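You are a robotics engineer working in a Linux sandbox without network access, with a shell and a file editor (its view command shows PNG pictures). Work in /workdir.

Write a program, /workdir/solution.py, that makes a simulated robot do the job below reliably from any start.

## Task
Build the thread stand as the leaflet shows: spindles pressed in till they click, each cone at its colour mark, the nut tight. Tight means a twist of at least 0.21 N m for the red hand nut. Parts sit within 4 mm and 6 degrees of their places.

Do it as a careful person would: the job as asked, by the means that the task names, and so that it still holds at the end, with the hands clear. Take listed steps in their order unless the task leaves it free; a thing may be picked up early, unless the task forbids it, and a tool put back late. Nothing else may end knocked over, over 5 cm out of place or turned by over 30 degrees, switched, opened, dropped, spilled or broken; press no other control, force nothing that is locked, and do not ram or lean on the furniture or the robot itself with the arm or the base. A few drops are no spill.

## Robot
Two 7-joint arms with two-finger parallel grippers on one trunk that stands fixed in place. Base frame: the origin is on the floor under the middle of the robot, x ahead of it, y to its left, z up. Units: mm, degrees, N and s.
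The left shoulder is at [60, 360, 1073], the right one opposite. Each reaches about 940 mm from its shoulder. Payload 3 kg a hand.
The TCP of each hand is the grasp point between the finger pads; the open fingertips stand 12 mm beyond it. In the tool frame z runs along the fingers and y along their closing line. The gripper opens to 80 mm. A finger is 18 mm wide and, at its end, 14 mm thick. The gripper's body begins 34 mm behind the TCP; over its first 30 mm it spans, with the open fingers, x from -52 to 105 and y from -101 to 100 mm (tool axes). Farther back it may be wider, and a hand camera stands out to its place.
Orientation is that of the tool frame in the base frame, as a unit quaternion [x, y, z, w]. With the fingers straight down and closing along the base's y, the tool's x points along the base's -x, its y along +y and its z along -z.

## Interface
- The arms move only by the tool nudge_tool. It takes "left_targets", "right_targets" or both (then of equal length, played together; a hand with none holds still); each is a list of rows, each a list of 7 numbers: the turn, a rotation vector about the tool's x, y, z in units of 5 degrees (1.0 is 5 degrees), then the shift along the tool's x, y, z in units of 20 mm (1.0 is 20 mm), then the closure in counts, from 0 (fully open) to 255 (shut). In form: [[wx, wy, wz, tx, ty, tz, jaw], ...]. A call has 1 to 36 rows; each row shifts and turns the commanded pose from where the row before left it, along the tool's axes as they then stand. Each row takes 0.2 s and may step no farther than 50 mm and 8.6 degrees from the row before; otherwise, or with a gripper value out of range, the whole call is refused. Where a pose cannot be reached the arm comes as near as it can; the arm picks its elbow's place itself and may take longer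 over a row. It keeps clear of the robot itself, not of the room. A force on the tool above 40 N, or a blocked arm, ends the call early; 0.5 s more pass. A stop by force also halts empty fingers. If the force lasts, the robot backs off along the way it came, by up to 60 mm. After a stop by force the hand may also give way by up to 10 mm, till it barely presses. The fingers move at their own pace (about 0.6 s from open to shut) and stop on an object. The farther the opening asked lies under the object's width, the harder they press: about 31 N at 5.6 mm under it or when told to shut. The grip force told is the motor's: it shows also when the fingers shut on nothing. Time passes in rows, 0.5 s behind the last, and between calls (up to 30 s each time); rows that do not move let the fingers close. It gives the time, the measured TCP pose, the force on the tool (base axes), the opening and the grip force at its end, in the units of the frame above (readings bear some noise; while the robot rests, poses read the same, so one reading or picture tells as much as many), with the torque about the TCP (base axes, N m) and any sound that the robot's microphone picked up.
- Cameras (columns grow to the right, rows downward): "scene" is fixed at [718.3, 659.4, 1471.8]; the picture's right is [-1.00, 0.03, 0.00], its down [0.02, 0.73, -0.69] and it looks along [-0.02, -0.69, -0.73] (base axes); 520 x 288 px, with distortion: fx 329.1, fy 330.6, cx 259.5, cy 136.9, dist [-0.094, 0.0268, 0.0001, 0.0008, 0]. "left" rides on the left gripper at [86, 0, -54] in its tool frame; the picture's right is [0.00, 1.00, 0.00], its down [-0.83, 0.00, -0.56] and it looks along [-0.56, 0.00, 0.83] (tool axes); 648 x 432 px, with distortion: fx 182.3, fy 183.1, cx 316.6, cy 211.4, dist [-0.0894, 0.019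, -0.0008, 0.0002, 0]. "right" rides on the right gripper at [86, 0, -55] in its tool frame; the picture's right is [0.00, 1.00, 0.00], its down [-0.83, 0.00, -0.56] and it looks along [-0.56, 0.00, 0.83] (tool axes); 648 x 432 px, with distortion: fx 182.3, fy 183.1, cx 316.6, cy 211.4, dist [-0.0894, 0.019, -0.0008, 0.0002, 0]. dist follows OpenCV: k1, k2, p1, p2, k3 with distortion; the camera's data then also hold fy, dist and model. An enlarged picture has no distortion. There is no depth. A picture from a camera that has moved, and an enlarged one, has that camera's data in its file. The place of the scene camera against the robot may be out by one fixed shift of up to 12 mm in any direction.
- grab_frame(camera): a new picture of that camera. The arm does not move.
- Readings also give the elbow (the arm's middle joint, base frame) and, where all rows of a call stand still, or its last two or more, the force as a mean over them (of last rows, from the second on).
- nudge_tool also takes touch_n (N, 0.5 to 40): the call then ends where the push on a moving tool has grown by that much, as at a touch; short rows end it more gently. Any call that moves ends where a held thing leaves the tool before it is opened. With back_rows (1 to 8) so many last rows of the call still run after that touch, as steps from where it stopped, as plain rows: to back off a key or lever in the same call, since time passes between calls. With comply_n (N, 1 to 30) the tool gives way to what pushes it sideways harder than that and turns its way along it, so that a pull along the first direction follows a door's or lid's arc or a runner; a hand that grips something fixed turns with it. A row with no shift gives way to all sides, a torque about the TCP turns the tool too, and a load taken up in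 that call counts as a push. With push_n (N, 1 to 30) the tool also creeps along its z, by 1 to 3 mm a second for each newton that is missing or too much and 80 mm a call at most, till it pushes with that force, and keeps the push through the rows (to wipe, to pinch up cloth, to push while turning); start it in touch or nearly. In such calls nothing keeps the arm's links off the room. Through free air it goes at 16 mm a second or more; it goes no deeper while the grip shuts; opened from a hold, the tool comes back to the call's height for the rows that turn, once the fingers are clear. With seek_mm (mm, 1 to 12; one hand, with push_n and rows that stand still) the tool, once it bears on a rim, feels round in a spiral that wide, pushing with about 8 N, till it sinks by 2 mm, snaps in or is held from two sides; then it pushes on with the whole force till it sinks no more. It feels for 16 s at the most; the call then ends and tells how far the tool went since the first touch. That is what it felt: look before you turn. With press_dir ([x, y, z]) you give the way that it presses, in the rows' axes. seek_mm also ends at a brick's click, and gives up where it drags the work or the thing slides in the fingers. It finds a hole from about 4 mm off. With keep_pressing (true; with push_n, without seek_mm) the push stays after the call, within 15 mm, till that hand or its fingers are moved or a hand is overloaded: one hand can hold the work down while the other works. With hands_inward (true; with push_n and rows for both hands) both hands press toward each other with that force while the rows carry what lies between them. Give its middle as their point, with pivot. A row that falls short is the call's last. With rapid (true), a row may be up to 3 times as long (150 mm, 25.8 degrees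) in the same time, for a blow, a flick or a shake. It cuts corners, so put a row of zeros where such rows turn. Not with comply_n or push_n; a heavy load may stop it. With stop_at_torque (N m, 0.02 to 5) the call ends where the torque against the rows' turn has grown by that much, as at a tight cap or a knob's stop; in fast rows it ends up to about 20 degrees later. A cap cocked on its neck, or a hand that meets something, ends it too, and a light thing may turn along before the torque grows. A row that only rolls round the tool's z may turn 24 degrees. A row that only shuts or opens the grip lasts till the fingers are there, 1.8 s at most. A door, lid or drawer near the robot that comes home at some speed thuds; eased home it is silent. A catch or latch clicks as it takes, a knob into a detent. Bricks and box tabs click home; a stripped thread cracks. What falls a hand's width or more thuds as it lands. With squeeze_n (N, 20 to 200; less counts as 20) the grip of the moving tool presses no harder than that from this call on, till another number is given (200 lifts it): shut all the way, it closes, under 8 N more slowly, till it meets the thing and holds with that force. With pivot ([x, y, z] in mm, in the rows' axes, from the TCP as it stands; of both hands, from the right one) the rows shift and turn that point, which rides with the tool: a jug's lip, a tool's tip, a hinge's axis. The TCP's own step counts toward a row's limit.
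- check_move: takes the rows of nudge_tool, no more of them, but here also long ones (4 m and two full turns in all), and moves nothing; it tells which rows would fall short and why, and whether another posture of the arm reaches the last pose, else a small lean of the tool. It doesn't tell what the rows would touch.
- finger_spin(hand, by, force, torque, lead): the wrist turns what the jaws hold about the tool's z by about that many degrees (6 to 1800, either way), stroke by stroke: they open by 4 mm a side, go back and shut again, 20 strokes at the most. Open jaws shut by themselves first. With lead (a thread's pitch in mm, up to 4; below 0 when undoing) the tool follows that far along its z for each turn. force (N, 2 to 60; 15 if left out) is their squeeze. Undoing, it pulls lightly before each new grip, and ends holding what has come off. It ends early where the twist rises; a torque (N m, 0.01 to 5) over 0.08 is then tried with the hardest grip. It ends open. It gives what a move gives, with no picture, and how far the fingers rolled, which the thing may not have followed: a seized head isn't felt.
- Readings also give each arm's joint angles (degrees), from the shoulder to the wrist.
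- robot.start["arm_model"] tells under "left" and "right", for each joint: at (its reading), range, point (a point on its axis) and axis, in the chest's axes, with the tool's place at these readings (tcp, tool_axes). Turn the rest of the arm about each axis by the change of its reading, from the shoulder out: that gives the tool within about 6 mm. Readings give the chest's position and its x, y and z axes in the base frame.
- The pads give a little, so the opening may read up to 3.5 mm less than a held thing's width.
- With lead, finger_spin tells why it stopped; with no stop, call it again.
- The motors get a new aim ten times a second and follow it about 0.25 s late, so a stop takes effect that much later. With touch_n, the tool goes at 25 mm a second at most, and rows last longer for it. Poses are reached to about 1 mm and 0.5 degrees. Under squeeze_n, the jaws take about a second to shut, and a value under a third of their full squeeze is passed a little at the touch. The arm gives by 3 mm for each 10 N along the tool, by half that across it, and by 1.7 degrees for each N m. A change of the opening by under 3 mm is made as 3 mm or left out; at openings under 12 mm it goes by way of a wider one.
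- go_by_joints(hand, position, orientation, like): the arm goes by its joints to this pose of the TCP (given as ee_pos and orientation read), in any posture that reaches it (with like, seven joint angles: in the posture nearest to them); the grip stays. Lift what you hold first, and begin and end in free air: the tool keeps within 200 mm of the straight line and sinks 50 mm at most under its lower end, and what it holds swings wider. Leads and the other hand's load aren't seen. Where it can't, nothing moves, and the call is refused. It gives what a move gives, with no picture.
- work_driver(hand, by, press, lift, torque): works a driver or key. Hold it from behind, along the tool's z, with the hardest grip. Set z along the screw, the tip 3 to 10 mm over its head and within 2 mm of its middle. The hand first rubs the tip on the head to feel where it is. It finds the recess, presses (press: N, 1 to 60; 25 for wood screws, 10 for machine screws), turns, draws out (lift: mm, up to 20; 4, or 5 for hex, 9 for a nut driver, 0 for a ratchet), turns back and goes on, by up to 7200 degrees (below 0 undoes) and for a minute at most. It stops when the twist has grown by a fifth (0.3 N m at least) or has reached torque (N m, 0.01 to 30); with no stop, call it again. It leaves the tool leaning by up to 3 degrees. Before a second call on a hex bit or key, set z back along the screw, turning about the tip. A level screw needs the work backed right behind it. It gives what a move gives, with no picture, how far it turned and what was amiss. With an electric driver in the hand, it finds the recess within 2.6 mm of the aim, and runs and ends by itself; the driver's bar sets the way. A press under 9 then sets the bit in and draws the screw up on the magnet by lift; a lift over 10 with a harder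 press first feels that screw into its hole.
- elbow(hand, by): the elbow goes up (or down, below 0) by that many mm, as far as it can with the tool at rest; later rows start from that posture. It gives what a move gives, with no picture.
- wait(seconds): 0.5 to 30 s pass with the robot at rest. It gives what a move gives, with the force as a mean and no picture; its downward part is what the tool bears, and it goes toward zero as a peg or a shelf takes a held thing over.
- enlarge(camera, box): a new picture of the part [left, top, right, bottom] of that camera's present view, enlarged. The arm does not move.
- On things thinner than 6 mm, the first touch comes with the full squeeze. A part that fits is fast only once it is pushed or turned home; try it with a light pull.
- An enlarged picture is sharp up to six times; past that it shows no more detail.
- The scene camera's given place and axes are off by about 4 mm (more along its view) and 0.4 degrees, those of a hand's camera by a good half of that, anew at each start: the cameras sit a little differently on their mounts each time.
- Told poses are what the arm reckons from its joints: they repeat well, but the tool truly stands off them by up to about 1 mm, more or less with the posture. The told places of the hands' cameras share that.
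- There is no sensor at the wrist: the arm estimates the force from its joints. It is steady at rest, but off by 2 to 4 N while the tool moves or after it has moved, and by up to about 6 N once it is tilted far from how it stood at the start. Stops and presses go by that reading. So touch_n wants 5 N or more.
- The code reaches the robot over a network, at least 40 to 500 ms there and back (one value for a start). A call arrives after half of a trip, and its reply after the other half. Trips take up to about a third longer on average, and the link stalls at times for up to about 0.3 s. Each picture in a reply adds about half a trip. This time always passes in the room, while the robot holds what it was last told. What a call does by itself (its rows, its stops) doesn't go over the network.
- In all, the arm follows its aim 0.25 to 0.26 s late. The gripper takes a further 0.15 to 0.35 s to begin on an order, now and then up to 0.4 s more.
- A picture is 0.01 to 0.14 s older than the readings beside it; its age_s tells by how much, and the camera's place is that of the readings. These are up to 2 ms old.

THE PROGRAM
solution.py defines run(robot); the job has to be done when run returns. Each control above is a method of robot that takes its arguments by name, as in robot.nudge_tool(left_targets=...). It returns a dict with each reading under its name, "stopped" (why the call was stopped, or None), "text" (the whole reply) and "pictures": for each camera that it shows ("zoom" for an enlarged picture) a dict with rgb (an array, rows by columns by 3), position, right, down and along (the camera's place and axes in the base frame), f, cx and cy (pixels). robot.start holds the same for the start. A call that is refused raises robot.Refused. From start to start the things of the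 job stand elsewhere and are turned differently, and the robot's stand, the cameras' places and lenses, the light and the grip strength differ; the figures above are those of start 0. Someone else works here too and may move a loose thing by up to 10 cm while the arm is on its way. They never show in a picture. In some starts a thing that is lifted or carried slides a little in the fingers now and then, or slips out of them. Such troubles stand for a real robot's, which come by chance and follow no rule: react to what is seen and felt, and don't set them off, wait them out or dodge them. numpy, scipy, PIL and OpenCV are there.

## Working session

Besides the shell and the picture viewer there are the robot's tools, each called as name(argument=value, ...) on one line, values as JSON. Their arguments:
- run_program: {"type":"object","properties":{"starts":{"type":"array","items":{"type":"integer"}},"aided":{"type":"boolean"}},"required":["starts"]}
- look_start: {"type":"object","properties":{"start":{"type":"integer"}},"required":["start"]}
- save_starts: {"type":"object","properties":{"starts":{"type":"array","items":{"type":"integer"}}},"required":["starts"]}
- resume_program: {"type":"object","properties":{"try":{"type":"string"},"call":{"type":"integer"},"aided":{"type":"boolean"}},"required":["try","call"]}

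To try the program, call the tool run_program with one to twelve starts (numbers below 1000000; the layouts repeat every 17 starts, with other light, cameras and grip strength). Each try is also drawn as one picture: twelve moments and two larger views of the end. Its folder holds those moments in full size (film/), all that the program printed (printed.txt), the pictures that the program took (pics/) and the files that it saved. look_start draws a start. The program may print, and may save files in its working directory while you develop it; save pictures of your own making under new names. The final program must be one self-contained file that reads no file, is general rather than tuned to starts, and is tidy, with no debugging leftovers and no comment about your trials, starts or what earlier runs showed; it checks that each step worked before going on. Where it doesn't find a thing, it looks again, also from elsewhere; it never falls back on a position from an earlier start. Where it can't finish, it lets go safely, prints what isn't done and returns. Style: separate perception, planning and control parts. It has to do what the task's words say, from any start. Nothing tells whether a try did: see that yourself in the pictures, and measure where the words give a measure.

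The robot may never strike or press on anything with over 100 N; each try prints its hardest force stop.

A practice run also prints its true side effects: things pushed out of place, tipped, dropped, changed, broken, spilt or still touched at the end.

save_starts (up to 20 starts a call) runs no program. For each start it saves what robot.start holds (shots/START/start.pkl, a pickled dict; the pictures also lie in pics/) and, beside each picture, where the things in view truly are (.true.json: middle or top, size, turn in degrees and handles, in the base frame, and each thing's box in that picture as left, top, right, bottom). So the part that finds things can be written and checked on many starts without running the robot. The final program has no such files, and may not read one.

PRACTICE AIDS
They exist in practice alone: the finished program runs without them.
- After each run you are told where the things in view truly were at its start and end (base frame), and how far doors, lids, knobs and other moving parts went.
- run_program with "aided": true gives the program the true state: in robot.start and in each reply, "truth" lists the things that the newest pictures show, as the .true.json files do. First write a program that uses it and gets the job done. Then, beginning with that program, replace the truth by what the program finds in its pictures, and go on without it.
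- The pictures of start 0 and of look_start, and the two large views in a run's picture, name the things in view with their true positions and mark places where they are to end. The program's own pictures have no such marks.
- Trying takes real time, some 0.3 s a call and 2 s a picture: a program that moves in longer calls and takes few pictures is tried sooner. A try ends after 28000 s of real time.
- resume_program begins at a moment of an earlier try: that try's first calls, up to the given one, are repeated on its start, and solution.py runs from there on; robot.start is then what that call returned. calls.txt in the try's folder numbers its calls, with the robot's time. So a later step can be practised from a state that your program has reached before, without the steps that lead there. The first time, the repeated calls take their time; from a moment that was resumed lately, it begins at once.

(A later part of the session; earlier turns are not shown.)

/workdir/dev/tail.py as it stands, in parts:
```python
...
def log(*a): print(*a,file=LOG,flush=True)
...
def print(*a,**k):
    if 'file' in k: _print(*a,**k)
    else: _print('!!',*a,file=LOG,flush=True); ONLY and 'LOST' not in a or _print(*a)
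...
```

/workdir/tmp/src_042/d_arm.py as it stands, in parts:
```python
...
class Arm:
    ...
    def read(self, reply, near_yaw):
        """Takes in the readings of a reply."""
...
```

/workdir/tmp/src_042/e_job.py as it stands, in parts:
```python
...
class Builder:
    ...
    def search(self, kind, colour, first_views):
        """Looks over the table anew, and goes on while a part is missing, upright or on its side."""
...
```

run_program(starts=[84,246,203,295,254,279,206,269,233,227,237,288], aided=true)

```text
start 84: the program ran to its end; ended at 1293 s after 504 calls; force stops 0; side effects: none; picture: runs/048_start84/film.png
truly, at the start (base frame, mm): stand base middle [760.0, 21.0, 762.0], turned -92.0 degrees; black cone plate middle [641.0, -209.0, 745.0], turned -80.0 degrees; cone holder middle [602.0, -2.0, 757.0], turned -74.0 degrees; red thread cone middle [686.0, 323.0, 794.0], turned -97.0 degrees; black cone plate middle [575.0, -311.0, 745.0], turned -107.0 degrees; cone holder middle [642.0, 92.0, 757.0], turned -92.0 degrees; white thread cone middle [794.0, 256.0, 794.0], turned -97.0 degrees; black cone plate middle [736.0, -201.0, 745.0], turned -90.0 degrees; cone holder middle [657.0, -16.0, 757.0], turned -87.0 degrees; blue thread cone middle [816.0, 363.0, 794.0], turned -101.0 degrees; black cone plate middle [728.0, -300.0, 745.0], turned -82.0 degrees; cone holder middle [618.0, -93.0, 757.0], turned -66.0 degrees; yellow thread cone middle [721.0, 237.0, 794.0], turned -92.0 degrees; square mast middle [842.0, -226.0, 851.0], turned -84.0 degrees; thread guide bar middle [551.0, -28.0, 746.0], turned -90.0 degrees; spindle middle [847.0, -270.0, 795.0], turned -84.0 degrees
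truly, at the end (base frame, mm): stand base middle [760.0, 21.0, 762.0], turned -92.0 degrees; black cone plate middle [774.0, 144.0, 777.0], turned -52.0 degrees; red thread cone middle [774.0, 143.0, 836.0], turned -54.0 degrees; black cone plate middle [767.0, -31.0, 777.0], turned -84.0 degrees; white thread cone middle [771.0, 74.0, 836.0], turned -109.0 degrees; black cone plate middle [763.0, -104.0, 777.0], turned -83.0 degrees; blue thread cone middle [768.0, -31.0, 836.0], turned -128.0 degrees; black cone plate middle [771.0, 73.0, 777.0], turned -55.0 degrees; yellow thread cone middle [763.0, -102.0, 836.0], turned -114.0 degrees; square mast middle [768.0, 20.0, 862.0], turned -94.0 degrees; thread guide bar middle [768.0, 21.0, 952.0], turned -94.0 degrees; red hand nut middle [768.0, 20.0, 966.0], turned -124.0 degrees; pin block middle [851.0, -315.0, 752.0], turned -84.0 degrees

start 246: the program ran to its end; ended at 1295 s after 557 calls; force stops 0; side effects: none; picture: runs/048_start246/film.png
truly, at the start (base frame, mm): stand base middle [811.0, 9.0, 762.0], turned -80.0 degrees; black cone plate middle [606.0, -190.0, 745.0], turned -90.0 degrees; cone holder middle [628.0, 90.0, 757.0], turned -61.0 degrees; red thread cone middle [581.0, 308.0, 794.0], turned -101.0 degrees; black cone plate middle [620.0, -304.0, 745.0], turned -83.0 degrees; cone holder middle [686.0, 48.0, 757.0], turned -78.0 degrees; white thread cone middle [839.0, 234.0, 794.0], turned -91.0 degrees; black cone plate middle [685.0, -219.0, 745.0], turned -97.0 degrees; cone holder middle [642.0, -40.0, 757.0], turned -94.0 degrees; blue thread cone middle [881.0, 316.0, 794.0], turned -78.0 degrees; black cone plate middle [736.0, -343.0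, 745.0], turned -80.0 degrees; cone holder middle [623.0, -125.0, 757.0], turned -100.0 degrees; yellow thread cone middle [720.0, 243.0, 794.0], turned -79.0 degrees; square mast middle [834.0, -221.0, 851.0], turned -92.0 degrees; thread guide bar middle [563.0, -5.0, 746.0], turned -84.0 degrees; spindle middle [832.0, -266.0, 795.0], turned -92.0 degrees
truly, at the end (base frame, mm): stand base middle [811.0, 9.0, 762.0], turned -80.0 degrees; black cone plate middle [841.0, -111.0, 777.0], turned -50.0 degrees; red thread cone middle [799.0, 133.0, 836.0], turned -46.0 degrees; black cone plate middle [828.0, -41.0, 777.0], turned -24.0 degrees; white thread cone middle [812.0, 62.0, 836.0], turned -96.0 degrees; black cone plate middle [798.0, 132.0, 777.0], turned -66.0 degrees; blue thread cone middle [829.0, -42.0, 836.0], turned -123.0 degrees; black cone plate middle [810.0, 62.0, 777.0], turned -25.0 degrees; yellow thread cone middle [840.0, -109.0, 836.0], turned -134.0 degrees; square mast middle [819.0, 10.0, 862.0], turned -79.0 degrees; thread guide bar middle [819.0, 10.0, 952.0], turned -82.0 degrees; red hand nut middle [819.0, 10.0, 966.0], turned -158.0 degrees; pin block middle [831.0, -311.0, 752.0], turned -92.0 degrees

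start 203: the program ran to its end; ended at 1202 s after 555 calls; force stops 0; side effects: none; picture: runs/048_start203/film.png
truly, at the start (base frame, mm): stand base middle [760.0, 21.0, 762.0], turned -92.0 degrees; black cone plate middle [641.0, -209.0, 745.0], turned -80.0 degrees; cone holder middle [602.0, -2.0, 757.0], turned -74.0 degrees; red thread cone middle [686.0, 323.0, 794.0], turned -97.0 degrees; black cone plate middle [575.0, -311.0, 745.0], turned -107.0 degrees; cone holder middle [642.0, 92.0, 757.0], turned -92.0 degrees; white thread cone middle [794.0, 256.0, 794.0], turned -97.0 degrees; black cone plate middle [736.0, -201.0, 745.0], turned -90.0 degrees; cone holder middle [657.0, -16.0, 757.0], turned -87.0 degrees; blue thread cone middle [816.0, 363.0, 794.0], turned -101.0 degrees; black cone plate middle [728.0, -300.0, 745.0], turned -82.0 degrees; cone holder middle [618.0, -93.0, 757.0], turned -66.0 degrees; yellow thread cone middle [721.0, 237.0, 794.0], turned -92.0 degrees; square mast middle [842.0, -226.0, 851.0], turned -84.0 degrees; thread guide bar middle [551.0, -28.0, 746.0], turned -90.0 degrees; spindle middle [847.0, -270.0, 795.0], turned -84.0 degrees
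truly, at the end (base frame, mm): stand base middle [760.0, 21.0, 762.0], turned -92.0 degrees; black cone plate middle [774.0, 144.0, 777.0], turned -57.0 degrees; red thread cone middle [775.0, 145.0, 836.0], turned -54.0 degrees; black cone plate middle [767.0, -32.0, 777.0], turned -84.0 degrees; white thread cone middle [772.0, 74.0, 836.0], turned -109.0 degrees; black cone plate middle [764.0, -103.0, 777.0], turned -81.0 degrees; blue thread cone middle [768.0, -30.0, 836.0], turned -127.0 degrees; black cone plate middle [771.0, 73.0, 777.0], turned -48.0 degrees; yellow thread cone middle [765.0, -104.0, 836.0], turned -114.0 degrees; square mast middle [768.0, 20.0, 862.0], turned -91.0 degrees; thread guide bar middle [768.0, 21.0, 952.0], turned -93.0 degrees; red hand nut middle [768.0, 20.0, 966.0], turned -131.0 degrees; pin block middle [852.0, -315.0, 752.0], turned -84.0 degrees
Trying again: the holder is no longer where it was.
Trying again: the bar slipped out of the fingers.

start 295: the program ran to its end; ended at 1146 s after 515 calls; force stops 0; side effects: none; picture: runs/048_start295/film.png
truly, at the start (base frame, mm): stand base middle [800.0, 20.0, 762.0], turned -93.0 degrees; black cone plate middle [607.0, -184.0, 745.0], turned -79.0 degrees; cone holder middle [575.0, 20.0, 757.0], turned -83.0 degrees; red thread cone middle [672.0, 364.0, 794.0], turned -62.0 degrees; black cone plate middle [598.0, -296.0, 745.0], turned -81.0 degrees; cone holder middle [680.0, 64.0, 757.0], turned -74.0 degrees; white thread cone middle [836.0, 250.0, 794.0], turned -61.0 degrees; black cone plate middle [730.0, -216.0, 745.0], turned -115.0 degrees; cone holder middle [669.0, -36.0, 757.0], turned -91.0 degrees; blue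 thread cone middle [791.0, 355.0, 794.0], turned -74.0 degrees; black cone plate middle [765.0, -331.0, 745.0], turned -121.0 degrees; cone holder middle [671.0, -99.0, 757.0], turned -90.0 degrees; yellow thread cone middle [727.0, 263.0, 794.0], turned -106.0 degrees; square mast middle [854.0, -234.0, 851.0], turned -89.0 degrees; thread guide bar middle [621.0, 8.0, 746.0], turned -90.0 degrees; spindle middle [855.0, -279.0, 795.0], turned -89.0 degrees
truly, at the end (base frame, mm): stand base middle [800.0, 20.0, 762.0], turned -93.0 degrees; black cone plate middle [814.0, 143.0, 777.0], turned -57.0 degrees; red thread cone middle [814.0, 141.0, 836.0], turned -26.0 degrees; black cone plate middle [801.0, -105.0, 777.0], turned -20.0 degrees; white thread cone middle [809.0, 72.0, 836.0], turned -75.0 degrees; black cone plate middle [806.0, -32.0, 777.0], turned -98.0 degrees; blue thread cone middle [804.0, -31.0, 836.0], turned -102.0 degrees; black cone plate middle [811.0, 71.0, 777.0], turned -88.0 degrees; yellow thread cone middle [801.0, -104.0, 836.0], turned -129.0 degrees; square mast middle [808.0, 19.0, 862.0], turned -93.0 degrees; thread guide bar middle [808.0, 19.0, 952.0], turned -96.0 degrees; red hand nut middle [808.0, 19.0, 966.0], turned -154.0 degrees; pin block middle [856.0, -324.0, 752.0], turned -89.0 degrees

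start 254: the program ran to its end; ended at 1246 s after 560 calls; force stops 0; side effects: none; picture: runs/048_start254/film.png
truly, at the start (base frame, mm): stand base middle [760.0, 21.0, 762.0], turned -92.0 degrees; black cone plate middle [641.0, -209.0, 745.0], turned -80.0 degrees; cone holder middle [602.0, -2.0, 757.0], turned -74.0 degrees; red thread cone middle [686.0, 323.0, 794.0], turned -97.0 degrees; black cone plate middle [575.0, -311.0, 745.0], turned -107.0 degrees; cone holder middle [642.0, 92.0, 757.0], turned -92.0 degrees; white thread cone middle [794.0, 256.0, 794.0], turned -97.0 degrees; black cone plate middle [736.0, -201.0, 745.0], turned -90.0 degrees; cone holder middle [657.0, -16.0, 757.0], turned -87.0 degrees; blue thread cone middle [816.0, 363.0, 794.0], turned -101.0 degrees; black cone plate middle [728.0, -300.0, 745.0], turned -82.0 degrees; cone holder middle [618.0, -93.0, 757.0], turned -66.0 degrees; yellow thread cone middle [721.0, 237.0, 794.0], turned -92.0 degrees; square mast middle [842.0, -226.0, 851.0], turned -84.0 degrees; thread guide bar middle [551.0, -28.0, 746.0], turned -90.0 degrees; spindle middle [847.0, -270.0, 795.0], turned -84.0 degrees
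truly, at the end (base frame, mm): stand base middle [760.0, 21.0, 762.0], turned -92.0 degrees; black cone plate middle [774.0, 145.0, 777.0], turned -52.0 degrees; red thread cone middle [775.0, 146.0, 836.0], turned -57.0 degrees; black cone plate middle [766.0, -32.0, 777.0], turned -84.0 degrees; white thread cone middle [771.0, 73.0, 836.0], turned -109.0 degrees; black cone plate middle [763.0, -104.0, 777.0], turned -82.0 degrees; blue thread cone middle [764.0, -30.0, 836.0], turned -128.0 degrees; black cone plate middle [770.0, 72.0, 777.0], turned -53.0 degrees; yellow thread cone middle [763.0, -102.0, 836.0], turned -114.0 degrees; square mast middle [768.0, 21.0, 862.0], turned 89.0 degrees; thread guide bar middle [769.0, 20.0, 952.0], turned -93.0 degrees; red hand nut middle [768.0, 21.0, 966.0], turned -120.0 degrees; pin block middle [852.0, -315.0, 752.0], turned -84.0 degrees
Trying again: the mast slipped out of the fingers.

start 279: the program ran to its end; ended at 1162 s after 526 calls; force stops 0; side effects: none; picture: runs/048_start279/film.png
truly, at the start (base frame, mm): stand base middle [770.0, 7.0, 762.0], turned -93.0 degrees; black cone plate middle [648.0, -182.0, 745.0], turned -124.0 degrees; cone holder middle [644.0, 85.0, 757.0], turned -82.0 degrees; red thread cone middle [728.0, 332.0, 794.0], turned -107.0 degrees; black cone plate middle [591.0, -278.0, 745.0], turned -75.0 degrees; cone holder middle [640.0, 16.0, 757.0], turned -80.0 degrees; white thread cone middle [892.0, 150.0, 794.0], turned -98.0 degrees; black cone plate middle [730.0, -210.0, 745.0], turned -90.0 degrees; cone holder middle [621.0, -39.0, 757.0], turned -86.0 degrees; blue thread cone middle [814.0, 313.0, 794.0], turned -62.0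 degrees; black cone plate middle [708.0, -302.0, 745.0], turned -74.0 degrees; cone holder middle [670.0, -102.0, 757.0], turned -88.0 degrees; yellow thread cone middle [789.0, 223.0, 794.0], turned -85.0 degrees; square mast middle [808.0, -246.0, 851.0], turned -83.0 degrees; thread guide bar middle [569.0, -57.0, 746.0], turned -86.0 degrees; spindle middle [813.0, -290.0, 795.0], turned -83.0 degrees
truly, at the end (base frame, mm): stand base middle [770.0, 7.0, 762.0], turned -93.0 degrees; black cone plate middle [784.0, 130.0, 777.0], turned -102.0 degrees; red thread cone middle [786.0, 131.0, 836.0], turned -69.0 degrees; black cone plate middle [776.0, -46.0, 777.0], turned -57.0 degrees; white thread cone middle [783.0, 57.0, 836.0], turned -105.0 degrees; black cone plate middle [773.0, -118.0, 777.0], turned -87.0 degrees; blue thread cone middle [776.0, -45.0, 836.0], turned -95.0 degrees; black cone plate middle [782.0, 58.0, 777.0], turned -51.0 degrees; cone holder middle [785.0, 130.0, 799.0], turned -71.0 degrees; yellow thread cone middle [774.0, -118.0, 836.0], turned -108.0 degrees; square mast middle [778.0, 6.0, 862.0], turned -93.0 degrees; thread guide bar middle [778.0, 6.0, 952.0], turned -94.0 degrees; spindle middle [785.0, 130.0, 806.0], turned -6.0 degrees; red hand nut middle [778.0, 6.0, 966.0], turned -128.0 degrees; pin block middle [818.0, -335.0, 752.0], turned -83.0 degrees

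start 206: the program ran to its end; ended at 1363 s after 552 calls; force stops 0; side effects: none; picture: runs/048_start206/film.png
truly, at the start (base frame, mm): stand base middle [777.0, 11.0, 762.0], turned -84.0 degrees; black cone plate middle [576.0, -209.0, 745.0], turned -101.0 degrees; cone holder middle [666.0, 103.0, 757.0], turned -100.0 degrees; red thread cone middle [603.0, 320.0, 794.0], turned -85.0 degrees; black cone plate middle [617.0, -327.0, 745.0], turned -99.0 degrees; cone holder middle [635.0, 45.0, 757.0], turned -87.0 degrees; white thread cone middle [791.0, 232.0, 794.0], turned -103.0 degrees; black cone plate middle [732.0, -203.0, 745.0], turned -94.0 degrees; cone holder middle [652.0, -39.0, 757.0], turned -65.0 degrees; blue thread cone middle [716.0, 315.0, 794.0], turned -104.0 degrees; black cone plate middle [750.0, -298.0, 745.0], turned -72.0 degrees; cone holder middle [638.0, -103.0, 757.0], turned -80.0 degrees; yellow thread cone middle [694.0, 225.0, 794.0], turned -92.0 degrees; square mast middle [875.0, -238.0, 851.0], turned -99.0 degrees; thread guide bar middle [574.0, 8.0, 746.0], turned -95.0 degrees; spindle middle [868.0, -282.0, 795.0], turned -99.0 degrees
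truly, at the end (base frame, mm): stand base middle [777.0, 11.0, 762.0], turned -84.0 degrees; black cone plate middle [772.0, 135.0, 777.0], turned -79.0 degrees; red thread cone middle [772.0, 137.0, 836.0], turned -33.0 degrees; black cone plate middle [791.0, -39.0, 777.0], turned -93.0 degrees; white thread cone middle [781.0, 64.0, 836.0], turned -116.0 degrees; black cone plate middle [799.0, -111.0, 777.0], turned -103.0 degrees; blue thread cone middle [792.0, -39.0, 836.0], turned -133.0 degrees; black cone plate middle [780.0, 64.0, 777.0], turned -40.0 degrees; yellow thread cone middle [800.0, -111.0, 836.0], turned -116.0 degrees; square mast middle [785.0, 12.0, 862.0], turned -81.0 degrees; thread guide bar middle [785.0, 12.0, 952.0], turned -85.0 degrees; red hand nut middle [785.0, 12.0, 966.0], turned 174.0 degrees; pin block middle [861.0, -327.0, 752.0], turned -99.0 degrees
Trying again: the fingers did not close on the plate.

start 269: the program ran to its end; ended at 1276 s after 520 calls; force stops 0; side effects: none; picture: runs/048_start269/film.png
truly, at the start (base frame, mm): stand base middle [793.0, 6.0, 762.0], turned -102.0 degrees; black cone plate middle [650.0, -215.0, 745.0], turned -82.0 degrees; cone holder middle [622.0, 120.0, 757.0], turned -107.0 degrees; red thread cone middle [580.0, 308.0, 794.0], turned -101.0 degrees; black cone plate middle [634.0, -303.0, 745.0], turned -99.0 degrees; cone holder middle [632.0, 52.0, 757.0], turned -82.0 degrees; white thread cone middle [791.0, 246.0, 794.0], turned -113.0 degrees; black cone plate middle [730.0, -210.0, 745.0], turned -90.0 degrees; cone holder middle [672.0, -34.0, 757.0], turned -84.0 degrees; blue thread cone middle [701.0, 354.0, 794.0], turned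 -90.0 degrees; black cone plate middle [731.0, -338.0, 745.0], turned -86.0 degrees; cone holder middle [660.0, -90.0, 757.0], turned -72.0 degrees; yellow thread cone middle [705.0, 224.0, 794.0], turned -78.0 degrees; square mast middle [894.0, -218.0, 851.0], turned -112.0 degrees; thread guide bar middle [565.0, -35.0, 746.0], turned -92.0 degrees; spindle middle [877.0, -259.0, 795.0], turned -112.0 degrees
truly, at the end (base frame, mm): stand base middle [793.0, 6.0, 762.0], turned -102.0 degrees; black cone plate middle [827.0, 125.0, 777.0], turned -54.0 degrees; red thread cone middle [826.0, 125.0, 836.0], turned -68.0 degrees; black cone plate middle [790.0, -46.0, 777.0], turned -86.0 degrees; white thread cone middle [811.0, 56.0, 836.0], turned -125.0 degrees; black cone plate middle [812.0, 56.0, 777.0], turned -77.0 degrees; blue thread cone middle [792.0, -46.0, 836.0], turned -117.0 degrees; black cone plate middle [776.0, -117.0, 777.0], turned -18.0 degrees; yellow thread cone middle [778.0, -118.0, 836.0], turned -100.0 degrees; square mast middle [801.0, 4.0, 862.0], turned -100.0 degrees; thread guide bar middle [801.0, 5.0, 952.0], turned -104.0 degrees; red hand nut middle [801.0, 4.0, 966.0], turned -155.0 degrees; pin block middle [859.0, -301.0, 752.0], turned -112.0 degrees

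start 233: the program ran to its end; ended at 1085 s after 493 calls; force stops 0; side effects: none; picture: runs/048_start233/film.png
truly, at the start (base frame, mm): stand base middle [777.0, 8.0, 762.0], turned -93.0 degrees; black cone plate middle [562.0, -176.0, 745.0], turned -93.0 degrees; cone holder middle [662.0, 145.0, 757.0], turned -88.0 degrees; red thread cone middle [646.0, 344.0, 794.0], turned -73.0 degrees; black cone plate middle [583.0, -281.0, 745.0], turned -71.0 degrees; cone holder middle [662.0, 77.0, 757.0], turned -106.0 degrees; white thread cone middle [805.0, 225.0, 794.0], turned -81.0 degrees; black cone plate middle [642.0, -177.0, 745.0], turned -88.0 degrees; cone holder middle [638.0, -36.0, 757.0], turned -71.0 degrees; blue thread cone middle [807.0, 319.0, 794.0], turned -93.0 degrees; black cone plate middle [720.0, -335.0, 745.0], turned -76.0 degrees; cone holder middle [742.0, -192.0, 757.0], turned -74.0 degrees; yellow thread cone middle [689.0, 258.0, 794.0], turned -90.0 degrees; square mast middle [851.0, -211.0, 851.0], turned -95.0 degrees; thread guide bar middle [556.0, 35.0, 746.0], turned -90.0 degrees; spindle middle [847.0, -256.0, 795.0], turned -95.0 degrees
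truly, at the end (base frame, mm): stand base middle [777.0, 8.0, 762.0], turned -93.0 degrees; black cone plate middle [792.0, 131.0, 777.0], turned -70.0 degrees; red thread cone middle [793.0, 131.0, 836.0], turned -36.0 degrees; black cone plate middle [779.0, -117.0, 777.0], turned -4.0 degrees; white thread cone middle [790.0, 59.0, 836.0], turned -93.0 degrees; blue thread cone middle [782.0, -43.0, 836.0], turned -115.0 degrees; black cone plate middle [788.0, 59.0, 777.0], turned -48.0 degrees; yellow thread cone middle [779.0, -117.0, 836.0], turned -113.0 degrees; square mast middle [785.0, 7.0, 862.0], turned -91.0 degrees; thread guide bar middle [785.0, 7.0, 952.0], turned -95.0 degrees; red hand nut middle [785.0, 7.0, 966.0], turned 175.0 degrees; pin block middle [843.0, -301.0, 752.0], turned -95.0 degrees

start 227: the program ran to its end; ended at 1353 s after 545 calls; force stops 0; side effects: none; picture: runs/048_start227/film.png
truly, at the start (base frame, mm): stand base middle [800.0, 20.0, 762.0], turned -93.0 degrees; black cone plate middle [607.0, -184.0, 745.0], turned -79.0 degrees; cone holder middle [575.0, 20.0, 757.0], turned -83.0 degrees; red thread cone middle [672.0, 364.0, 794.0], turned -62.0 degrees; black cone plate middle [598.0, -296.0, 745.0], turned -81.0 degrees; cone holder middle [680.0, 64.0, 757.0], turned -74.0 degrees; white thread cone middle [836.0, 250.0, 794.0], turned -61.0 degrees; black cone plate middle [730.0, -216.0, 745.0], turned -115.0 degrees; cone holder middle [669.0, -36.0, 757.0], turned -91.0 degrees; blue thread cone middle [791.0, 355.0, 794.0], turned -74.0 degrees; black cone plate middle [765.0, -331.0, 745.0], turned -121.0 degrees; cone holder middle [671.0, -99.0, 757.0],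 turned -90.0 degrees; yellow thread cone middle [727.0, 263.0, 794.0], turned -106.0 degrees; square mast middle [854.0, -234.0, 851.0], turned -89.0 degrees; thread guide bar middle [621.0, 8.0, 746.0], turned -90.0 degrees; spindle middle [855.0, -279.0, 795.0], turned -89.0 degrees
truly, at the end (base frame, mm): stand base middle [800.0, 20.0, 762.0], turned -93.0 degrees; black cone plate middle [815.0, 144.0, 777.0], turned -56.0 degrees; red thread cone middle [814.0, 143.0, 836.0], turned -25.0 degrees; black cone plate middle [801.0, -104.0, 777.0], turned -19.0 degrees; white thread cone middle [810.0, 73.0, 836.0], turned -74.0 degrees; black cone plate middle [806.0, -32.0, 777.0], turned -97.0 degrees; blue thread cone middle [806.0, -31.0, 836.0], turned -103.0 degrees; black cone plate middle [811.0, 72.0, 777.0], turned -94.0 degrees; yellow thread cone middle [803.0, -105.0, 836.0], turned -129.0 degrees; square mast middle [808.0, 20.0, 862.0], turned -94.0 degrees; thread guide bar middle [808.0, 20.0, 952.0], turned -96.0 degrees; red hand nut middle [808.0, 20.0, 966.0], turned -153.0 degrees; pin block middle [856.0, -324.0, 752.0], turned -89.0 degrees
Trying again: the plate is no longer where it was.

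start 237: the program ran to its end; ended at 1146 s after 505 calls; force stops 0; side effects: none; picture: runs/048_start237/film.png
truly, at the start (base frame, mm): stand base middle [760.0, 21.0, 762.0], turned -92.0 degrees; black cone plate middle [641.0, -209.0, 745.0], turned -80.0 degrees; cone holder middle [602.0, -2.0, 757.0], turned -74.0 degrees; red thread cone middle [686.0, 323.0, 794.0], turned -97.0 degrees; black cone plate middle [575.0, -311.0, 745.0], turned -107.0 degrees; cone holder middle [642.0, 92.0, 757.0], turned -92.0 degrees; white thread cone middle [794.0, 256.0, 794.0], turned -97.0 degrees; black cone plate middle [736.0, -201.0, 745.0], turned -90.0 degrees; cone holder middle [657.0, -16.0, 757.0], turned -87.0 degrees; blue thread cone middle [816.0, 363.0, 794.0], turned -101.0 degrees; black cone plate middle [728.0, -300.0, 745.0], turned -82.0 degrees; cone holder middle [618.0, -93.0, 757.0], turned -66.0 degrees; yellow thread cone middle [721.0, 237.0, 794.0], turned -92.0 degrees; square mast middle [842.0, -226.0, 851.0], turned -84.0 degrees; thread guide bar middle [551.0, -28.0, 746.0], turned -90.0 degrees; spindle middle [847.0, -270.0, 795.0], turned -84.0 degrees
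truly, at the end (base frame, mm): stand base middle [760.0, 21.0, 762.0], turned -92.0 degrees; red thread cone middle [775.0, 145.0, 836.0], turned -54.0 degrees; black cone plate middle [767.0, -32.0, 777.0], turned -83.0 degrees; white thread cone middle [772.0, 74.0, 836.0], turned -109.0 degrees; black cone plate middle [764.0, -104.0, 777.0], turned -102.0 degrees; blue thread cone middle [767.0, -30.0, 836.0], turned -133.0 degrees; black cone plate middle [771.0, 73.0, 777.0], turned -53.0 degrees; yellow thread cone middle [763.0, -101.0, 836.0], turned -114.0 degrees; square mast middle [768.0, 20.0, 862.0], turned -95.0 degrees; thread guide bar middle [769.0, 20.0, 952.0], turned -95.0 degrees; red hand nut middle [768.0, 20.0, 966.0], turned -133.0 degrees; pin block middle [852.0, -315.0, 752.0], turned -84.0 degrees

start 288: the program ran to its end; ended at 1110 s after 515 calls; force stops 0; side effects: none; picture: runs/048_start288/film.png
truly, at the start (base frame, mm): stand base middle [760.0, 21.0, 762.0], turned -92.0 degrees; black cone plate middle [641.0, -209.0, 745.0], turned -80.0 degrees; cone holder middle [602.0, -1.0, 757.0], turned -74.0 degrees; red thread cone middle [686.0, 323.0, 794.0], turned -97.0 degrees; black cone plate middle [575.0, -311.0, 745.0], turned -107.0 degrees; cone holder middle [642.0, 92.0, 757.0], turned -92.0 degrees; white thread cone middle [794.0, 256.0, 794.0], turned -97.0 degrees; black cone plate middle [736.0, -200.0, 745.0], turned -90.0 degrees; cone holder middle [657.0, -16.0, 757.0], turned -87.0 degrees; blue thread cone middle [815.0, 363.0, 794.0], turned -100.0 degrees; black cone plate middle [729.0, -300.0, 745.0], turned -82.0 degrees; cone holder middle [618.0, -93.0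, 757.0], turned -66.0 degrees; yellow thread cone middle [721.0, 237.0, 794.0], turned -92.0 degrees; square mast middle [842.0, -225.0, 851.0], turned -84.0 degrees; thread guide bar middle [551.0, -28.0, 746.0], turned -90.0 degrees; spindle middle [847.0, -270.0, 795.0], turned -84.0 degrees
truly, at the end (base frame, mm): stand base middle [760.0, 21.0, 762.0], turned -92.0 degrees; black cone plate middle [774.0, 145.0, 777.0], turned -52.0 degrees; red thread cone middle [775.0, 144.0, 836.0], turned -54.0 degrees; black cone plate middle [766.0, -30.0, 777.0], turned -84.0 degrees; white thread cone middle [771.0, 74.0, 836.0], turned -109.0 degrees; black cone plate middle [763.0, -102.0, 777.0], turned -82.0 degrees; blue thread cone middle [767.0, -31.0, 836.0], turned -128.0 degrees; black cone plate middle [771.0, 73.0, 777.0], turned -54.0 degrees; yellow thread cone middle [765.0, -103.0, 836.0], turned -114.0 degrees; square mast middle [768.0, 21.0, 862.0], turned -92.0 degrees; thread guide bar middle [768.0, 21.0, 952.0], turned -94.0 degrees; red hand nut middle [768.0, 21.0, 966.0], turned -116.0 degrees; pin block middle [852.0, -315.0, 752.0], turned -84.0 degrees
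```

```bash
cd /workdir; ls runs | tail -30 | tr '\n' ' '; tail -n 22 runs/048_start269/log.txt | cut -c1-220; cat dev/tail.py | head -150
```

```text
038_start77 038_start78 038_start79 039_start73 040_start73 041_start73 042_start80 042_start81 042_start82 042_start83 042_start84 042_start85 042_start86 042_start87 042_start88 042_start89 042_start90 042_start91 048_start203 048_start206 048_start227 048_start233 048_start237 048_start246 048_start254 048_start269 048_start279 048_start288 048_start295 048_start84     501 l [800.3   5.2 976.1 -47.   29.9] e [ 0.1  0.4  0.1  0.2 -0. ] F [ 2.6 -1.1  0.3] T 0.22 g 29.0 q54,45,-36,36  
    502 l grip 44 44.1 [800.4   5.5 976.3 -47.3  29.8] F [ 2.4 -1.8 -0.5] T 0.08 
    503 l [800.2   4.2 976.1  43.   29.9] e [-0.6  0.5  0.3  0.2 -0.3] F [ 0.6 -0.8  0.3] T 0.25 g 44.1 q58,10,-40,71  
    504 l grip 0.0 29.0 [799.6   4.7 976.1  43.   29.7] F [ 0.6 -0.5 -0.4] T 0.29 
    505 l [800.2   5.1 976.1 -37.   29.9] e [-0.3  0.1  0.   0.3  0. ] F [ 1.8 -1.5  1.1] T 0.43 g 29.2 q50,39,-36,33  
    506 l grip 44 44.1 [800.1   5.3 976.1 -37.1  30. ] F [ 1.8 -1.9  0.7] T 0.09 
    507 l grip 44 44.1 [800.1   5.2 976.  -37.1  30. ] F [ 1.9 -1.9  0.7] T 0.09 
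    508 l [ 764.    33.  1002.7  -37.    29.9] e [-0.6  0.2 -0.1 -0.1  0.1] F [ 1.2 -1.9 -0.4] T 0.28 g 44.1 q41,44,-36,30  
  see 104 nut [801.6   4.8 958. ] d [-0.6  0.2  0. ] yaw -11.8 q 0.88 []
  see 105 bar [801.   5. 946.] d [0.1 0.  0. ] yaw -17.4 q 0.83 [([801.0, 5.0], [946.0, 958.0], -108.0, 0)]
    511 l [ 800.1    5.4 1002.7  -25.6   30. ] e [-0.2  0.  -0.3 -0.4 -0.1] F [ 1.3 -0.1 -0.8] T 0.12 g 44.1 q46,36,-39,35  
    512 l [800.1   5.4 975.  -25.6  30. ] e [-0.4 -0.3  0.  -0.3 -0.1] F [-0.1 -1.4 -0.4] T 0.31 g 44.1 q48,34,-40,33 touch 
    513 l grip 0.0 28.6 [799.7   5.1 975.3 -25.7  29.8] F [ 0.2 -1.6 -1.1] T 0.23 
    514 l [799.6   5.  975.  -21.6  29.9] e [ 0.2  0.5  0.3 -0.1 -0. ] F [-0.5  0.   2.3] T 0.03 g 28.6 q47,32,-41,33  
    515 l grip 44 43.7 [799.7   5.4 974.5 -21.7  29.8] F [ 0.2 -0.4 -1.1] T 0.11 
    516 l [ 756.9   22.  1002.7  -21.6   29.9] e [ 0.1  0.2  0.  -0.1 -0. ] F [ 1.9 -1.6 -0.8] T 0.25 g 43.7 q37,34,-40,30  
  see 106 nut [800.7   4.6 958. ] d [0.1 0.3 0. ] yaw -11.8 q 0.89 []
  see 107 bar [800.8   4.9 946. ] d [3.2 0.  0. ] yaw -11.8 q 0.49 [([801.0, 5.0], [946.0, 958.0], -104.0, 0)]
STEP 19 calls 518 time 1268.7
    519 l [ 700.  480. 1050.   20.   20.] e [-0.5 -0.4  1.5  0.1  0.1] F [ 0.9 -1.2 -0.4] T 0.23 g 43.7 q11,29,-15,36  
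FINAL [('stand base', [793.0, 6.0, 762.0], -102.0, 0), ('square mast', [801.0, 4.0, 862.0], -100.0, 0), ('thread guide bar', [801.0, 5.0, 952.0], -104.0, 0), ('red hand nut', [801.0, 4.0, 966.0], -155.0, 0)]
END 520 1274.8 real 1580 cpu 84


# ======== DEV HARNESS
import pickle,time,traceback,os,sys
np.set_printoptions(precision=1,suppress=True,linewidth=200)
LOG=open('log.txt','w'); VIEWS=[]; STATE={'calls':0,'truth':None,'time':0}
def log(*a): print(*a,file=LOG,flush=True)
_print=print
def print(*a,**k):
    if 'file' in k: _print(*a,**k)
    else: _print('!!',*a,file=LOG,flush=True); ONLY and 'LOST' not in a or _print(*a)
class Spy:
    def __init__(s,r): s.r=r; s.start=r.start; s.Refused=r.Refused
    def __getattr__(s,n):
        f=getattr(s.r,n)
        def g(**k):
            o=f(**k); STATE['calls']+=1; STATE['time']=o.get('time',STATE['time'])
            if o.get('truth'): STATE['truth']=o['truth']
            return o
        return g
def _wrap(cls,name,after=None,before=None):
    f=getattr(cls,name)
    def g(s,*a,**k):
        if before: before(s,*a,**k)
        r=f(s,*a,**k)
        if after: after(s,r,*a,**k)
        return r
    setattr(cls,name,g)
def _extra(t): return [l.replace('the force on the tool changed by as much as was asked','touch').replace('the commanded pose now','cmd')[:130] for l in t.split('\n') if not (l.startswith(('left','right','chest','time')) and ': ' in l and (l.split(': ')[1][:1] in '[-0123456789'))]
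def _pl(f):
    def g(s,p,*a,**k):
        try: return f(s,p,*a,**k)
        finally: _plog(s,0,p,*a,**k)
    return g
Arm.play=_pl(Arm.play)
_plog=(lambda s,r,p,*a,**k: log('   ',STATE['calls'],s.side[0],p[-1],'e',s.pose-p[-1],'F',s.force,'T',s.twist,'g',s.gap,'q%d,%d,%d,%d'%(*s.joints[1:3],*s.joints[4:6]),'touch' if 'touch_n' in k else '',_extra(s.text) or ''))
_wrap(Arm,'grip',lambda s,r,o: log('   ',STATE['calls'],s.side[0],'grip',o,s.gap,s.pose,'F',s.force,'T',s.twist,_extra(s.text) or ''))
def _tr(th):
    T=[t for t in STATE['truth'] or [] if (th.colour or {'boss':'base','socket':'base','stud':'mast'}.get(th.kind,th.kind)) in t['name'] and apart(t['centre'],th.place)<(30 if th.kind not in('boss',) else 140)]
    return [(t['centre'][:2],t['foot_top_z'],t['yaw'],t['tilt']) for t in T]
_fo=fit_outline
def fit_outline(*a,**k):
    r=_fo(*a,**k); STATE['q']=r[2]; STATE.setdefault('qs',[]).append(r); return r
_rec=recognise
def recognise(view,thing,reach,rise=(),**k):
    STATE['qs']=[]; r=_rec(view,thing,reach,rise,**k); VIEWS[-1]['thing']=dict(thing.__dict__); VIEWS[-1]['rise']=rise
    if r: STATE['q']=[x[2] for x in STATE['qs'] if x[0] is r.place][0]
    log('  see',len(VIEWS)-1,thing.name,thing.place,'d',r.place-thing.place if r else None,'yaw %.1f'%r.yaw if r else '','q %.2f'%STATE['q'],_tr(thing)); return r
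VF=open('views.pkl','wb')
def _flush():
    if VIEWS and VIEWS[-1]: pickle.dump(VIEWS[-1],VF); VF.flush(); VIEWS[-1]=None
def _held(s,r,th,*a,**k):
    h=s.hold
    for t in STATE['truth'] or []:
        if h.thing.kind in t['name'] and np.linalg.norm(t['centre']-s.pose[:3])<(110 if h.thing.kind=='mast' else 60) and (h.thing.kind=='cone')==('thread cone' in t['name']):
            log('  held',t['name'],'true centre in hand frame',turned(t['centre']-s.pose[:3],-s.pose[3]),'model',attitude((0,0,0,0,s.pose[4])).apply(h.foot)+HEIGHT[h.thing.kind]/2*UP,'tilt',t['tilt'])
_wrap(Arm,'sight_held',_held)
def _lost(s):
    log('RECOVER',[(t['name'],t['centre'],t['yaw'],t['tilt']) for t in STATE['truth'] or [] if t['tilt']>3 and 'leaflet' not in t['name']])
_wrap(Builder,'recover',lambda s,r,a: _lost(s))
_wrap(Builder,'take_dropped',before=lambda s,arm,t: log('NOTE take',t.thing.name,t.grip,t.pick,'->',t.goal.thing.kind,t.release,round(t.opening)))
_wrap(Builder,'put_back',before=lambda s,arm: log('NOTE put back'))
_rf=recognise_dropped
def recognise_dropped(view,g):
    STATE['qs']=[]; r=_rf(view,g); VIEWS[-1]['guess']=dict(g.__dict__)
    log('NOTE fallen' if r else ' note fallen',len(VIEWS)-1,(r or g).name,(r or g).place,round((r or g).yaw),(r or g).tilt,'q %.2f'%max(x[2] for x in STATE['qs']),bool(r),[(t['centre'],t['yaw'],t['tilt']) for t in STATE['truth'] or [] if g.part in t['name'] and apart(t['centre'],g.place)<40]); return r
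_ss=spot_standing
def spot_standing(view,*a):
    STATE['qs']=[]; r=_ss(view,*a); r and log('NOTE standing',len(VIEWS)-1,r.name,r.place,round(r.yaw),'q %.2f'%max(x[2] for x in STATE['qs'])); return r
SAB={}
_play=Arm.play
def _sab(s,path,rest=1,**k):
    if s.hold and s.hold.in_sight and SAB.get(s.hold.thing.kind) and len(path)>9 and np.ptp(path[:,:2],axis=0).max()>60:
        rng=np.random.default_rng(int(s.pose[0]*100+s.pose[1]*10+STATE['calls']))
        if rng.random()<SAB.get('p',1):
            SAB[s.hold.thing.kind]-=1; n=rng.integers(1,len(path)-4); key=f'{s.side}_targets'; rows=s.rows(path)[key]
            for r in rows[n:]: r[6]=255*(1-min(s.gap+12,80)/80)
            for i in range(0,len(rows),36): s.read(s.robot.nudge_tool(**{key:rows[i:i+36]}),path[min(i+18,len(path)-1),3])
            s.command(s.pose); s.grip(0.0); log('NOTE sabotage',path[min(n+2,len(path)-1)],s.gap); raise Trouble('dropped %d'%STATE['calls'])
    return _play(s,path,rest,**k)
Arm.play=_sab
_take=Builder.take
def _slide(s,arm,thing,pose):
    if SAB.get('slide '+thing.kind):
        d=SAB['slide '+thing.kind].pop(0); log('NOTE slide',d); thing=Thing(thing.kind,thing.place+d*UP,thing.yaw,thing.colour); pose=shifted(pose,d*UP)
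    return _take(s,arm,thing,pose)
Builder.take=_slide
_wrap(Arm,'take_posture',lambda s,r,p: log('NOTE posture',s.side,s.joints,s.pose-p))
_read=Arm.read
def _rd(s,reply,y): s.text=reply['text']; _read(s,reply,y)
Arm.read=_rd
def _keep(s,v,picture,tcp,tool=None):
    _flush(); p=dict(picture); p['rgb']=cv2.imencode('.png',p['rgb'])[1]
    VIEWS.append(dict(pic=p,origin=v.origin,axes=v.axes,wood=s.wood,tcp=tcp,truth=STATE['truth'],side=s.side,call=STATE['calls']))
_wrap(Camera,'view',_keep)
_wrap(Camera,'calibrate_on_parallax',lambda s,r,t,c,d: log('  parallax',d,c,s.place))
_wrap(Builder,'pick',before=lambda s,arm,t: log('PICK',t.thing.name,t.thing.place,t.grip,t.pick,'->',t.release))
_wrap(Builder,'survey',lambda s,r,*a,**k: log('  survey',len(VIEWS)-1,' '.join('%s%d'%(k[0],sum(t.kind==k for t in s.scene.loose)) for k in COUNT)))
def _save(b,i):
    d=dict(step=i,scene=b.scene,arms={k:({n:v for n,v in a.__dict__.items() if n not in('robot','camera')},{n:v for n,v in a.camera.__dict__.items() if n!='robot'}) for k,a in b.arms.items()})
    pickle.dump(_plain(d),open('state_%02d.pkl'%i,'wb')); log('STEP',i,'calls',STATE['calls'],'time',STATE['time'])
def _plain(o):
    if isinstance(o,(Thing,Scene,Linkage,View,Hold,Grip)): return ('@',type(o).__name__,_plain(o.__dict__))
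    if isinstance(o,dict): return {k:_plain(v) for k,v in o.items()}
    if type(o) in(list,tuple): return type(o)(_plain(v) for v in o)
    return o
def _rich(o):
    if type(o) is tuple and len(o)==3 and isinstance(o[0],str) and o[0]=='@':
        r=object.__new__(globals()[o[1]]); r.__dict__.update(_rich(o[2])); return r
    if isinstance(o,dict): return {k:_rich(v) for k,v in o.items()}
    if type(o) in(list,tuple): return type(o)(_rich(v) for v in o)
    return o
def _load(robot,blob):
    d=_rich(pickle.loads(blob)); b=object.__new__(Builder); b.robot=robot; b.underway=False; b.scene=d['scene']; b.arms={}
    for k,(a,c) in d['arms'].items():
        arm=object.__new__(Arm); arm.__dict__.update(a); arm.robot=robot; arm.camera=object.__new__(Camera); arm.camera.__dict__.update(c); arm.camera.robot=robot; b.arms[k]=arm
    b.linkages={k:a.linkage for k,a in b.arms.items()}
    for a in b.arms.values(): a.__dict__.setdefault('cramped',False); a.__dict__.setdefault('way_back',())
    return b,d['step']
def run(robot):
    robot=Spy(robot); t0=time.time(); skip=None
    try:
        if RESUME: b,first=_load(robot,open(RESUME,'rb').read())
        else: b=Builder(robot); b.get_ready(); first=0
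        for i,step in enumerate(b.steps()):
            if i<first or (ONLY and i not in ONLY) or step[0]==skip: continue
            _save(b,i); log('====',step)
            try: b.fit(*step)
            except Lost as e:
                print('LOST',e)
                if not ONLY: raise
                skip=step[0]
                b.withdraw(); b.underway=False
        _save(b,19)
        if 'extra' in globals(): extra(b)
        else: b.withdraw(); b.robot.grab_frame(camera='scene'); log('FINAL',[(t['name'],t['centre'],t['yaw'],t['tilt']) for t in STATE['truth'] or [] if re.search('bar|mast|nut|base',t['name'])])
    except Exception:
        log(traceback.format_exc()); _print(traceback.format_exc().split('\n')[-2][-100:])
        try:
            for a in b.arms.values(): a.wide()
            robot.grab_frame(camera='scene'); log([(t['name'],t['centre'],t['tilt']) for t in STATE['truth'] if t['tilt']>3])
        except Exception: pass
    finally:
        _flush(); log('END',STATE['calls'],STATE['time'],'real',round(time.time()-t0),'cpu',round(time.process_time()))
```

```bash
cd /workdir; ls runs/048_start269; cat > tmp/q11.py <<'EOF'
import glob,re,sys,ast
for d in sorted(glob.glob('/workdir/runs/04[28]_*')):
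    L=open(d+'/log.txt').read().split('\n')
    f=[l for l in L if l.startswith('FINAL')]
    if not f: print(d[-12:],'no final'); continue
    F={n:(c,y,t) for n,c,y,t in ast.literal_eval(f[0][6:])}
    i=max(k for k,l in enumerate(L) if l.startswith("==== ('nut'"))
    tw=[]
    for a,b in zip(L[i:],L[i+1:]):
        if ' grip 44 ' in b and ' e [' in a and re.search(r'g (2|3)\d',a):
            tw.append(float(re.search(r' T (\S+)',a)[1])-float(re.search(r' T (\S+)',b)[1]))
    by=F['stand base'][1]
    w=lambda a,p:(a+p/2)%p-p/2
    print(d[-12:],'mast',w(F['square mast'][1]-by,90),'bar',w(F['thread guide bar'][1]-by,180),'tilt',F['square mast'][2],F['thread guide bar'][2],'n',len(tw),' '.join('%.2f'%t for t in tw[-9:]))
EOF
python3 tmp/q11.py
```

```text
calls.txt
film
film.png
log.txt
pics
printed.txt
solution.py
state_00.pkl
state_01.pkl
state_02.pkl
state_03.pkl
state_04.pkl
state_05.pkl
state_06.pkl
state_07.pkl
state_08.pkl
state_09.pkl
state_10.pkl
state_11.pkl
state_12.pkl
state_13.pkl
state_14.pkl
state_15.pkl
state_16.pkl
state_17.pkl
state_18.pkl
state_19.pkl
views.pkl
/042_start80 mast 2.0 bar 1.0 tilt 0 0 n 25 -0.01 0.00 0.04 0.03 0.00 0.05 0.66 0.39 0.54
/042_start81 mast 0.0 bar -1.0 tilt 0 0 n 27 0.03 -0.04 0.00 0.00 0.01 0.04 0.39 0.32 -0.02
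/042_start82 mast -1.0 bar -2.0 tilt 0 0 n 28 0.02 0.08 0.04 -0.10 0.05 0.29 0.23 0.35 0.42
/042_start83 mast 1.0 bar -1.0 tilt 0 0 n 24 0.02 0.01 0.00 0.04 0.00 0.22 0.21 0.36 0.40
/042_start84 no final
/042_start85 mast -1.0 bar -2.0 tilt 0 0 n 30 0.03 0.07 0.01 0.03 0.03 0.43 0.16 0.22 0.31
/042_start86 mast 2.0 bar -2.0 tilt 0 0 n 27 0.10 0.08 0.24 -0.02 -0.03 0.44 0.59 0.25 0.07
/042_start87 mast 3.0 bar 2.0 tilt 0 0 n 26 0.13 0.02 0.01 0.08 0.21 0.07 0.26 0.55 0.48
/042_start88 mast -1.0 bar -1.0 tilt 0 0 n 37 0.02 -0.06 0.03 0.29 -0.01 0.25 0.12 0.21 0.40
/042_start89 mast -1.0 bar -1.0 tilt 0 0 n 35 0.02 0.08 -0.05 0.00 0.04 0.52 0.33 0.42 0.28
/042_start90 mast 1.0 bar -1.0 tilt 0 0 n 26 -0.05 0.04 -0.02 -0.02 0.10 0.31 0.75 0.16 -0.03
/042_start91 mast 0.0 bar -2.0 tilt 0 0 n 40 -0.11 0.13 0.23 0.41 0.12 0.02 0.24 0.13 -0.01
048_start203 mast 1.0 bar -1.0 tilt 0 0 n 26 0.00 0.02 0.03 0.03 0.15 0.38 0.36 0.17 0.00
048_start206 mast 3.0 bar -1.0 tilt 0 0 n 34 0.13 0.22 -0.05 0.14 0.31 0.02 0.23 0.33 0.00
048_start227 mast -1.0 bar -3.0 tilt 0 0 n 31 -0.02 0.01 0.14 0.20 0.11 0.29 0.08 0.20 0.38
048_start233 mast 2.0 bar -2.0 tilt 0 0 n 25 0.07 0.05 0.00 -0.01 0.04 0.12 0.68 0.46 0.50
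048_start237 mast -3.0 bar -3.0 tilt 0 0 n 25 0.00 0.01 0.02 0.00 -0.03 0.08 0.35 0.35 0.20
048_start246 mast 1.0 bar -2.0 tilt 0 0 n 38 0.21 0.25 0.05 0.11 0.42 0.10 0.22 0.33 -0.02
048_start254 mast 1.0 bar -1.0 tilt 0 0 n 28 0.05 0.01 0.14 0.08 0.25 0.43 0.13 0.20 0.45
048_start269 mast 2.0 bar -2.0 tilt 0 0 n 31 0.00 0.10 0.15 0.14 0.16 0.36 0.14 0.34 -0.08
048_start279 mast 0.0 bar -1.0 tilt 0 0 n 26 0.01 -0.01 0.04 0.24 0.15 0.45 0.38 0.00 0.01
048_start288 mast 0.0 bar -2.0 tilt 0 0 n 29 0.02 0.09 0.45 0.11 0.15 0.11 0.24 0.36 -0.01
048_start295 mast 0.0 bar -3.0 tilt 0 0 n 30 0.08 -0.01 0.07 0.11 -0.08 0.20 0.39 0.08 0.36
/048_start84 mast -2.0 bar -2.0 tilt 0 0 n 27 0.01 0.13 0.01 0.16 0.18 0.25 0.31 0.14 0.30
```

```bash
cd /workdir; ls dev tmp | tr '\n' ' '; grep -l -i "nut" dev/*.py tmp/*.py | head -30; cat NOTES* notes* 2>/dev/null | head -50
```

```text
dev: cal.py chroma.py d.sh dg.py e1.py e2.py ed.py fing.py geo.py lg.sh lib0.py lib1.py lib2.py lost.sh mk.sh mont.py sab.sh st.py survey.py sv.py t_plan.py t_q.py t_route.py t_survey.py t_wide.py tail.py vw.py x_nut.py x_nut2.py x_nut3.py x_nut4.py  tmp: a.png a.py all_left.png all_right.png all_scene.png b.png cones.pkl drops.pkl drops.py drops_list.py ds.pkl ds.py e1.py e10.py e11.py e12.py e13.py e14.py e15.py e16.py e17.py e18.py e19.py e2.py e20.py e21.py e22.py e23.py e24.py e25.py e26.py e27.py e28.py e29.py e3.py e30.py e31.py e32.py e33.py e34.py e4.py e5.py e6.py e7.py e8.py e9.py lying.pkl m.png o1 o2 p1.py p1.txt p2.py p2.txt p3.py q.py q1.py q10.py q11.py q2.py q3.pkl q3.py q4.py q5.py q6.py q7.py q8.py q9.py q9_0.log q9_0.pkl q9_1.log q9_1.pkl sab1.py sab2.py slides.py sol_038.py src_019 src_021 src_022 src_024 src_027 src_029 src_032 src_036 src_038 src_042 t1.py t10.py t2.py t3.py t5.py t6.py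 t7.py t8.py t9.py t_basez.py t_drop.py t_fall.py t_fit.py t_lump.py t_ph.py t_spot.py t_tip.py t_up.py v1.py v2.py v3.py v4.py v5.py x.py x2.py dev/t_survey.py
dev/t_wide.py
dev/tail.py
dev/x_nut.py
dev/x_nut2.py
dev/x_nut3.py
dev/x_nut4.py
tmp/e12.py
tmp/e16.py
tmp/e20.py
tmp/e25.py
tmp/e26.py
tmp/e28.py
tmp/e3.py
tmp/e33.py
tmp/e4.py
tmp/e5.py
tmp/e6.py
tmp/e8.py
tmp/q11.py
tmp/q3.py
tmp/q4.py
tmp/q6.py
tmp/sol_038.py
tmp/t7.py
tmp/t8.py
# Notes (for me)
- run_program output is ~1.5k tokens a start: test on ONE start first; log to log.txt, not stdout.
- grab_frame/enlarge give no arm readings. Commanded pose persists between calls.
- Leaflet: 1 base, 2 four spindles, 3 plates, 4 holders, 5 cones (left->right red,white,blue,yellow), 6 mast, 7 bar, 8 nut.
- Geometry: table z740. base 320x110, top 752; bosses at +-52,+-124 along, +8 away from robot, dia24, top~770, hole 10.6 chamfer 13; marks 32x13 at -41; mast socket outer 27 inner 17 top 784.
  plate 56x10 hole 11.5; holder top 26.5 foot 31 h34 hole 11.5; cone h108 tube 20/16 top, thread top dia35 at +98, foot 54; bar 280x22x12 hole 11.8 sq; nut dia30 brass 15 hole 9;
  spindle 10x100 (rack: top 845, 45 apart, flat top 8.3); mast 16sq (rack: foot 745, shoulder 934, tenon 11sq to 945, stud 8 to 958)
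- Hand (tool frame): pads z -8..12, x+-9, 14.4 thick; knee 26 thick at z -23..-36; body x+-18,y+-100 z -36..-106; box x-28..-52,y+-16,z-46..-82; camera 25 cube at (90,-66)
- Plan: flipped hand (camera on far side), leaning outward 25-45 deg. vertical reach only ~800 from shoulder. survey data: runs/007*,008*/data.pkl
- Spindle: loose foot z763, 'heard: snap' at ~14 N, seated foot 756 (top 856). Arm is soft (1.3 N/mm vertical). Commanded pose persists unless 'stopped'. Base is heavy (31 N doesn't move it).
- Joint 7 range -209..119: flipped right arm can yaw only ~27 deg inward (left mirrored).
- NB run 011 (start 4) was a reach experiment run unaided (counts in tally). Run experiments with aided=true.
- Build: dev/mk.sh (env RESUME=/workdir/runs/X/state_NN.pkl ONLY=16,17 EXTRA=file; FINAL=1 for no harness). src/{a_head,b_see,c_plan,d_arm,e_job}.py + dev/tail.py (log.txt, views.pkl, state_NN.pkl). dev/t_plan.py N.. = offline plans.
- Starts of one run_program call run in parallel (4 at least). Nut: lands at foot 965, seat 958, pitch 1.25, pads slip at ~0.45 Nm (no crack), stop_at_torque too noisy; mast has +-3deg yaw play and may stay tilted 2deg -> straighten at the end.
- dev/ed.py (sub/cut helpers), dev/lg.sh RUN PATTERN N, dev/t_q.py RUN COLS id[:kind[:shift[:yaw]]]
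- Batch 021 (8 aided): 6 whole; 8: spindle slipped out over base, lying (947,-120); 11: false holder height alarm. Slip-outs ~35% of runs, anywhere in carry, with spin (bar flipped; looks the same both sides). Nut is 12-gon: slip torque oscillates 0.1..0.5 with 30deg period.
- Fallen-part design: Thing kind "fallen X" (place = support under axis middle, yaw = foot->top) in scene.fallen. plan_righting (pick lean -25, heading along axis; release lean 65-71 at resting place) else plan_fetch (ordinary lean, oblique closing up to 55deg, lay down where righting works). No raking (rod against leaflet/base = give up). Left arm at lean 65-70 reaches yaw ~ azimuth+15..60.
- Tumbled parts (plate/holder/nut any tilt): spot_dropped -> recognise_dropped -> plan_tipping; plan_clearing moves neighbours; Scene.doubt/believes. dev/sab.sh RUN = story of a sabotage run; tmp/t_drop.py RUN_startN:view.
```

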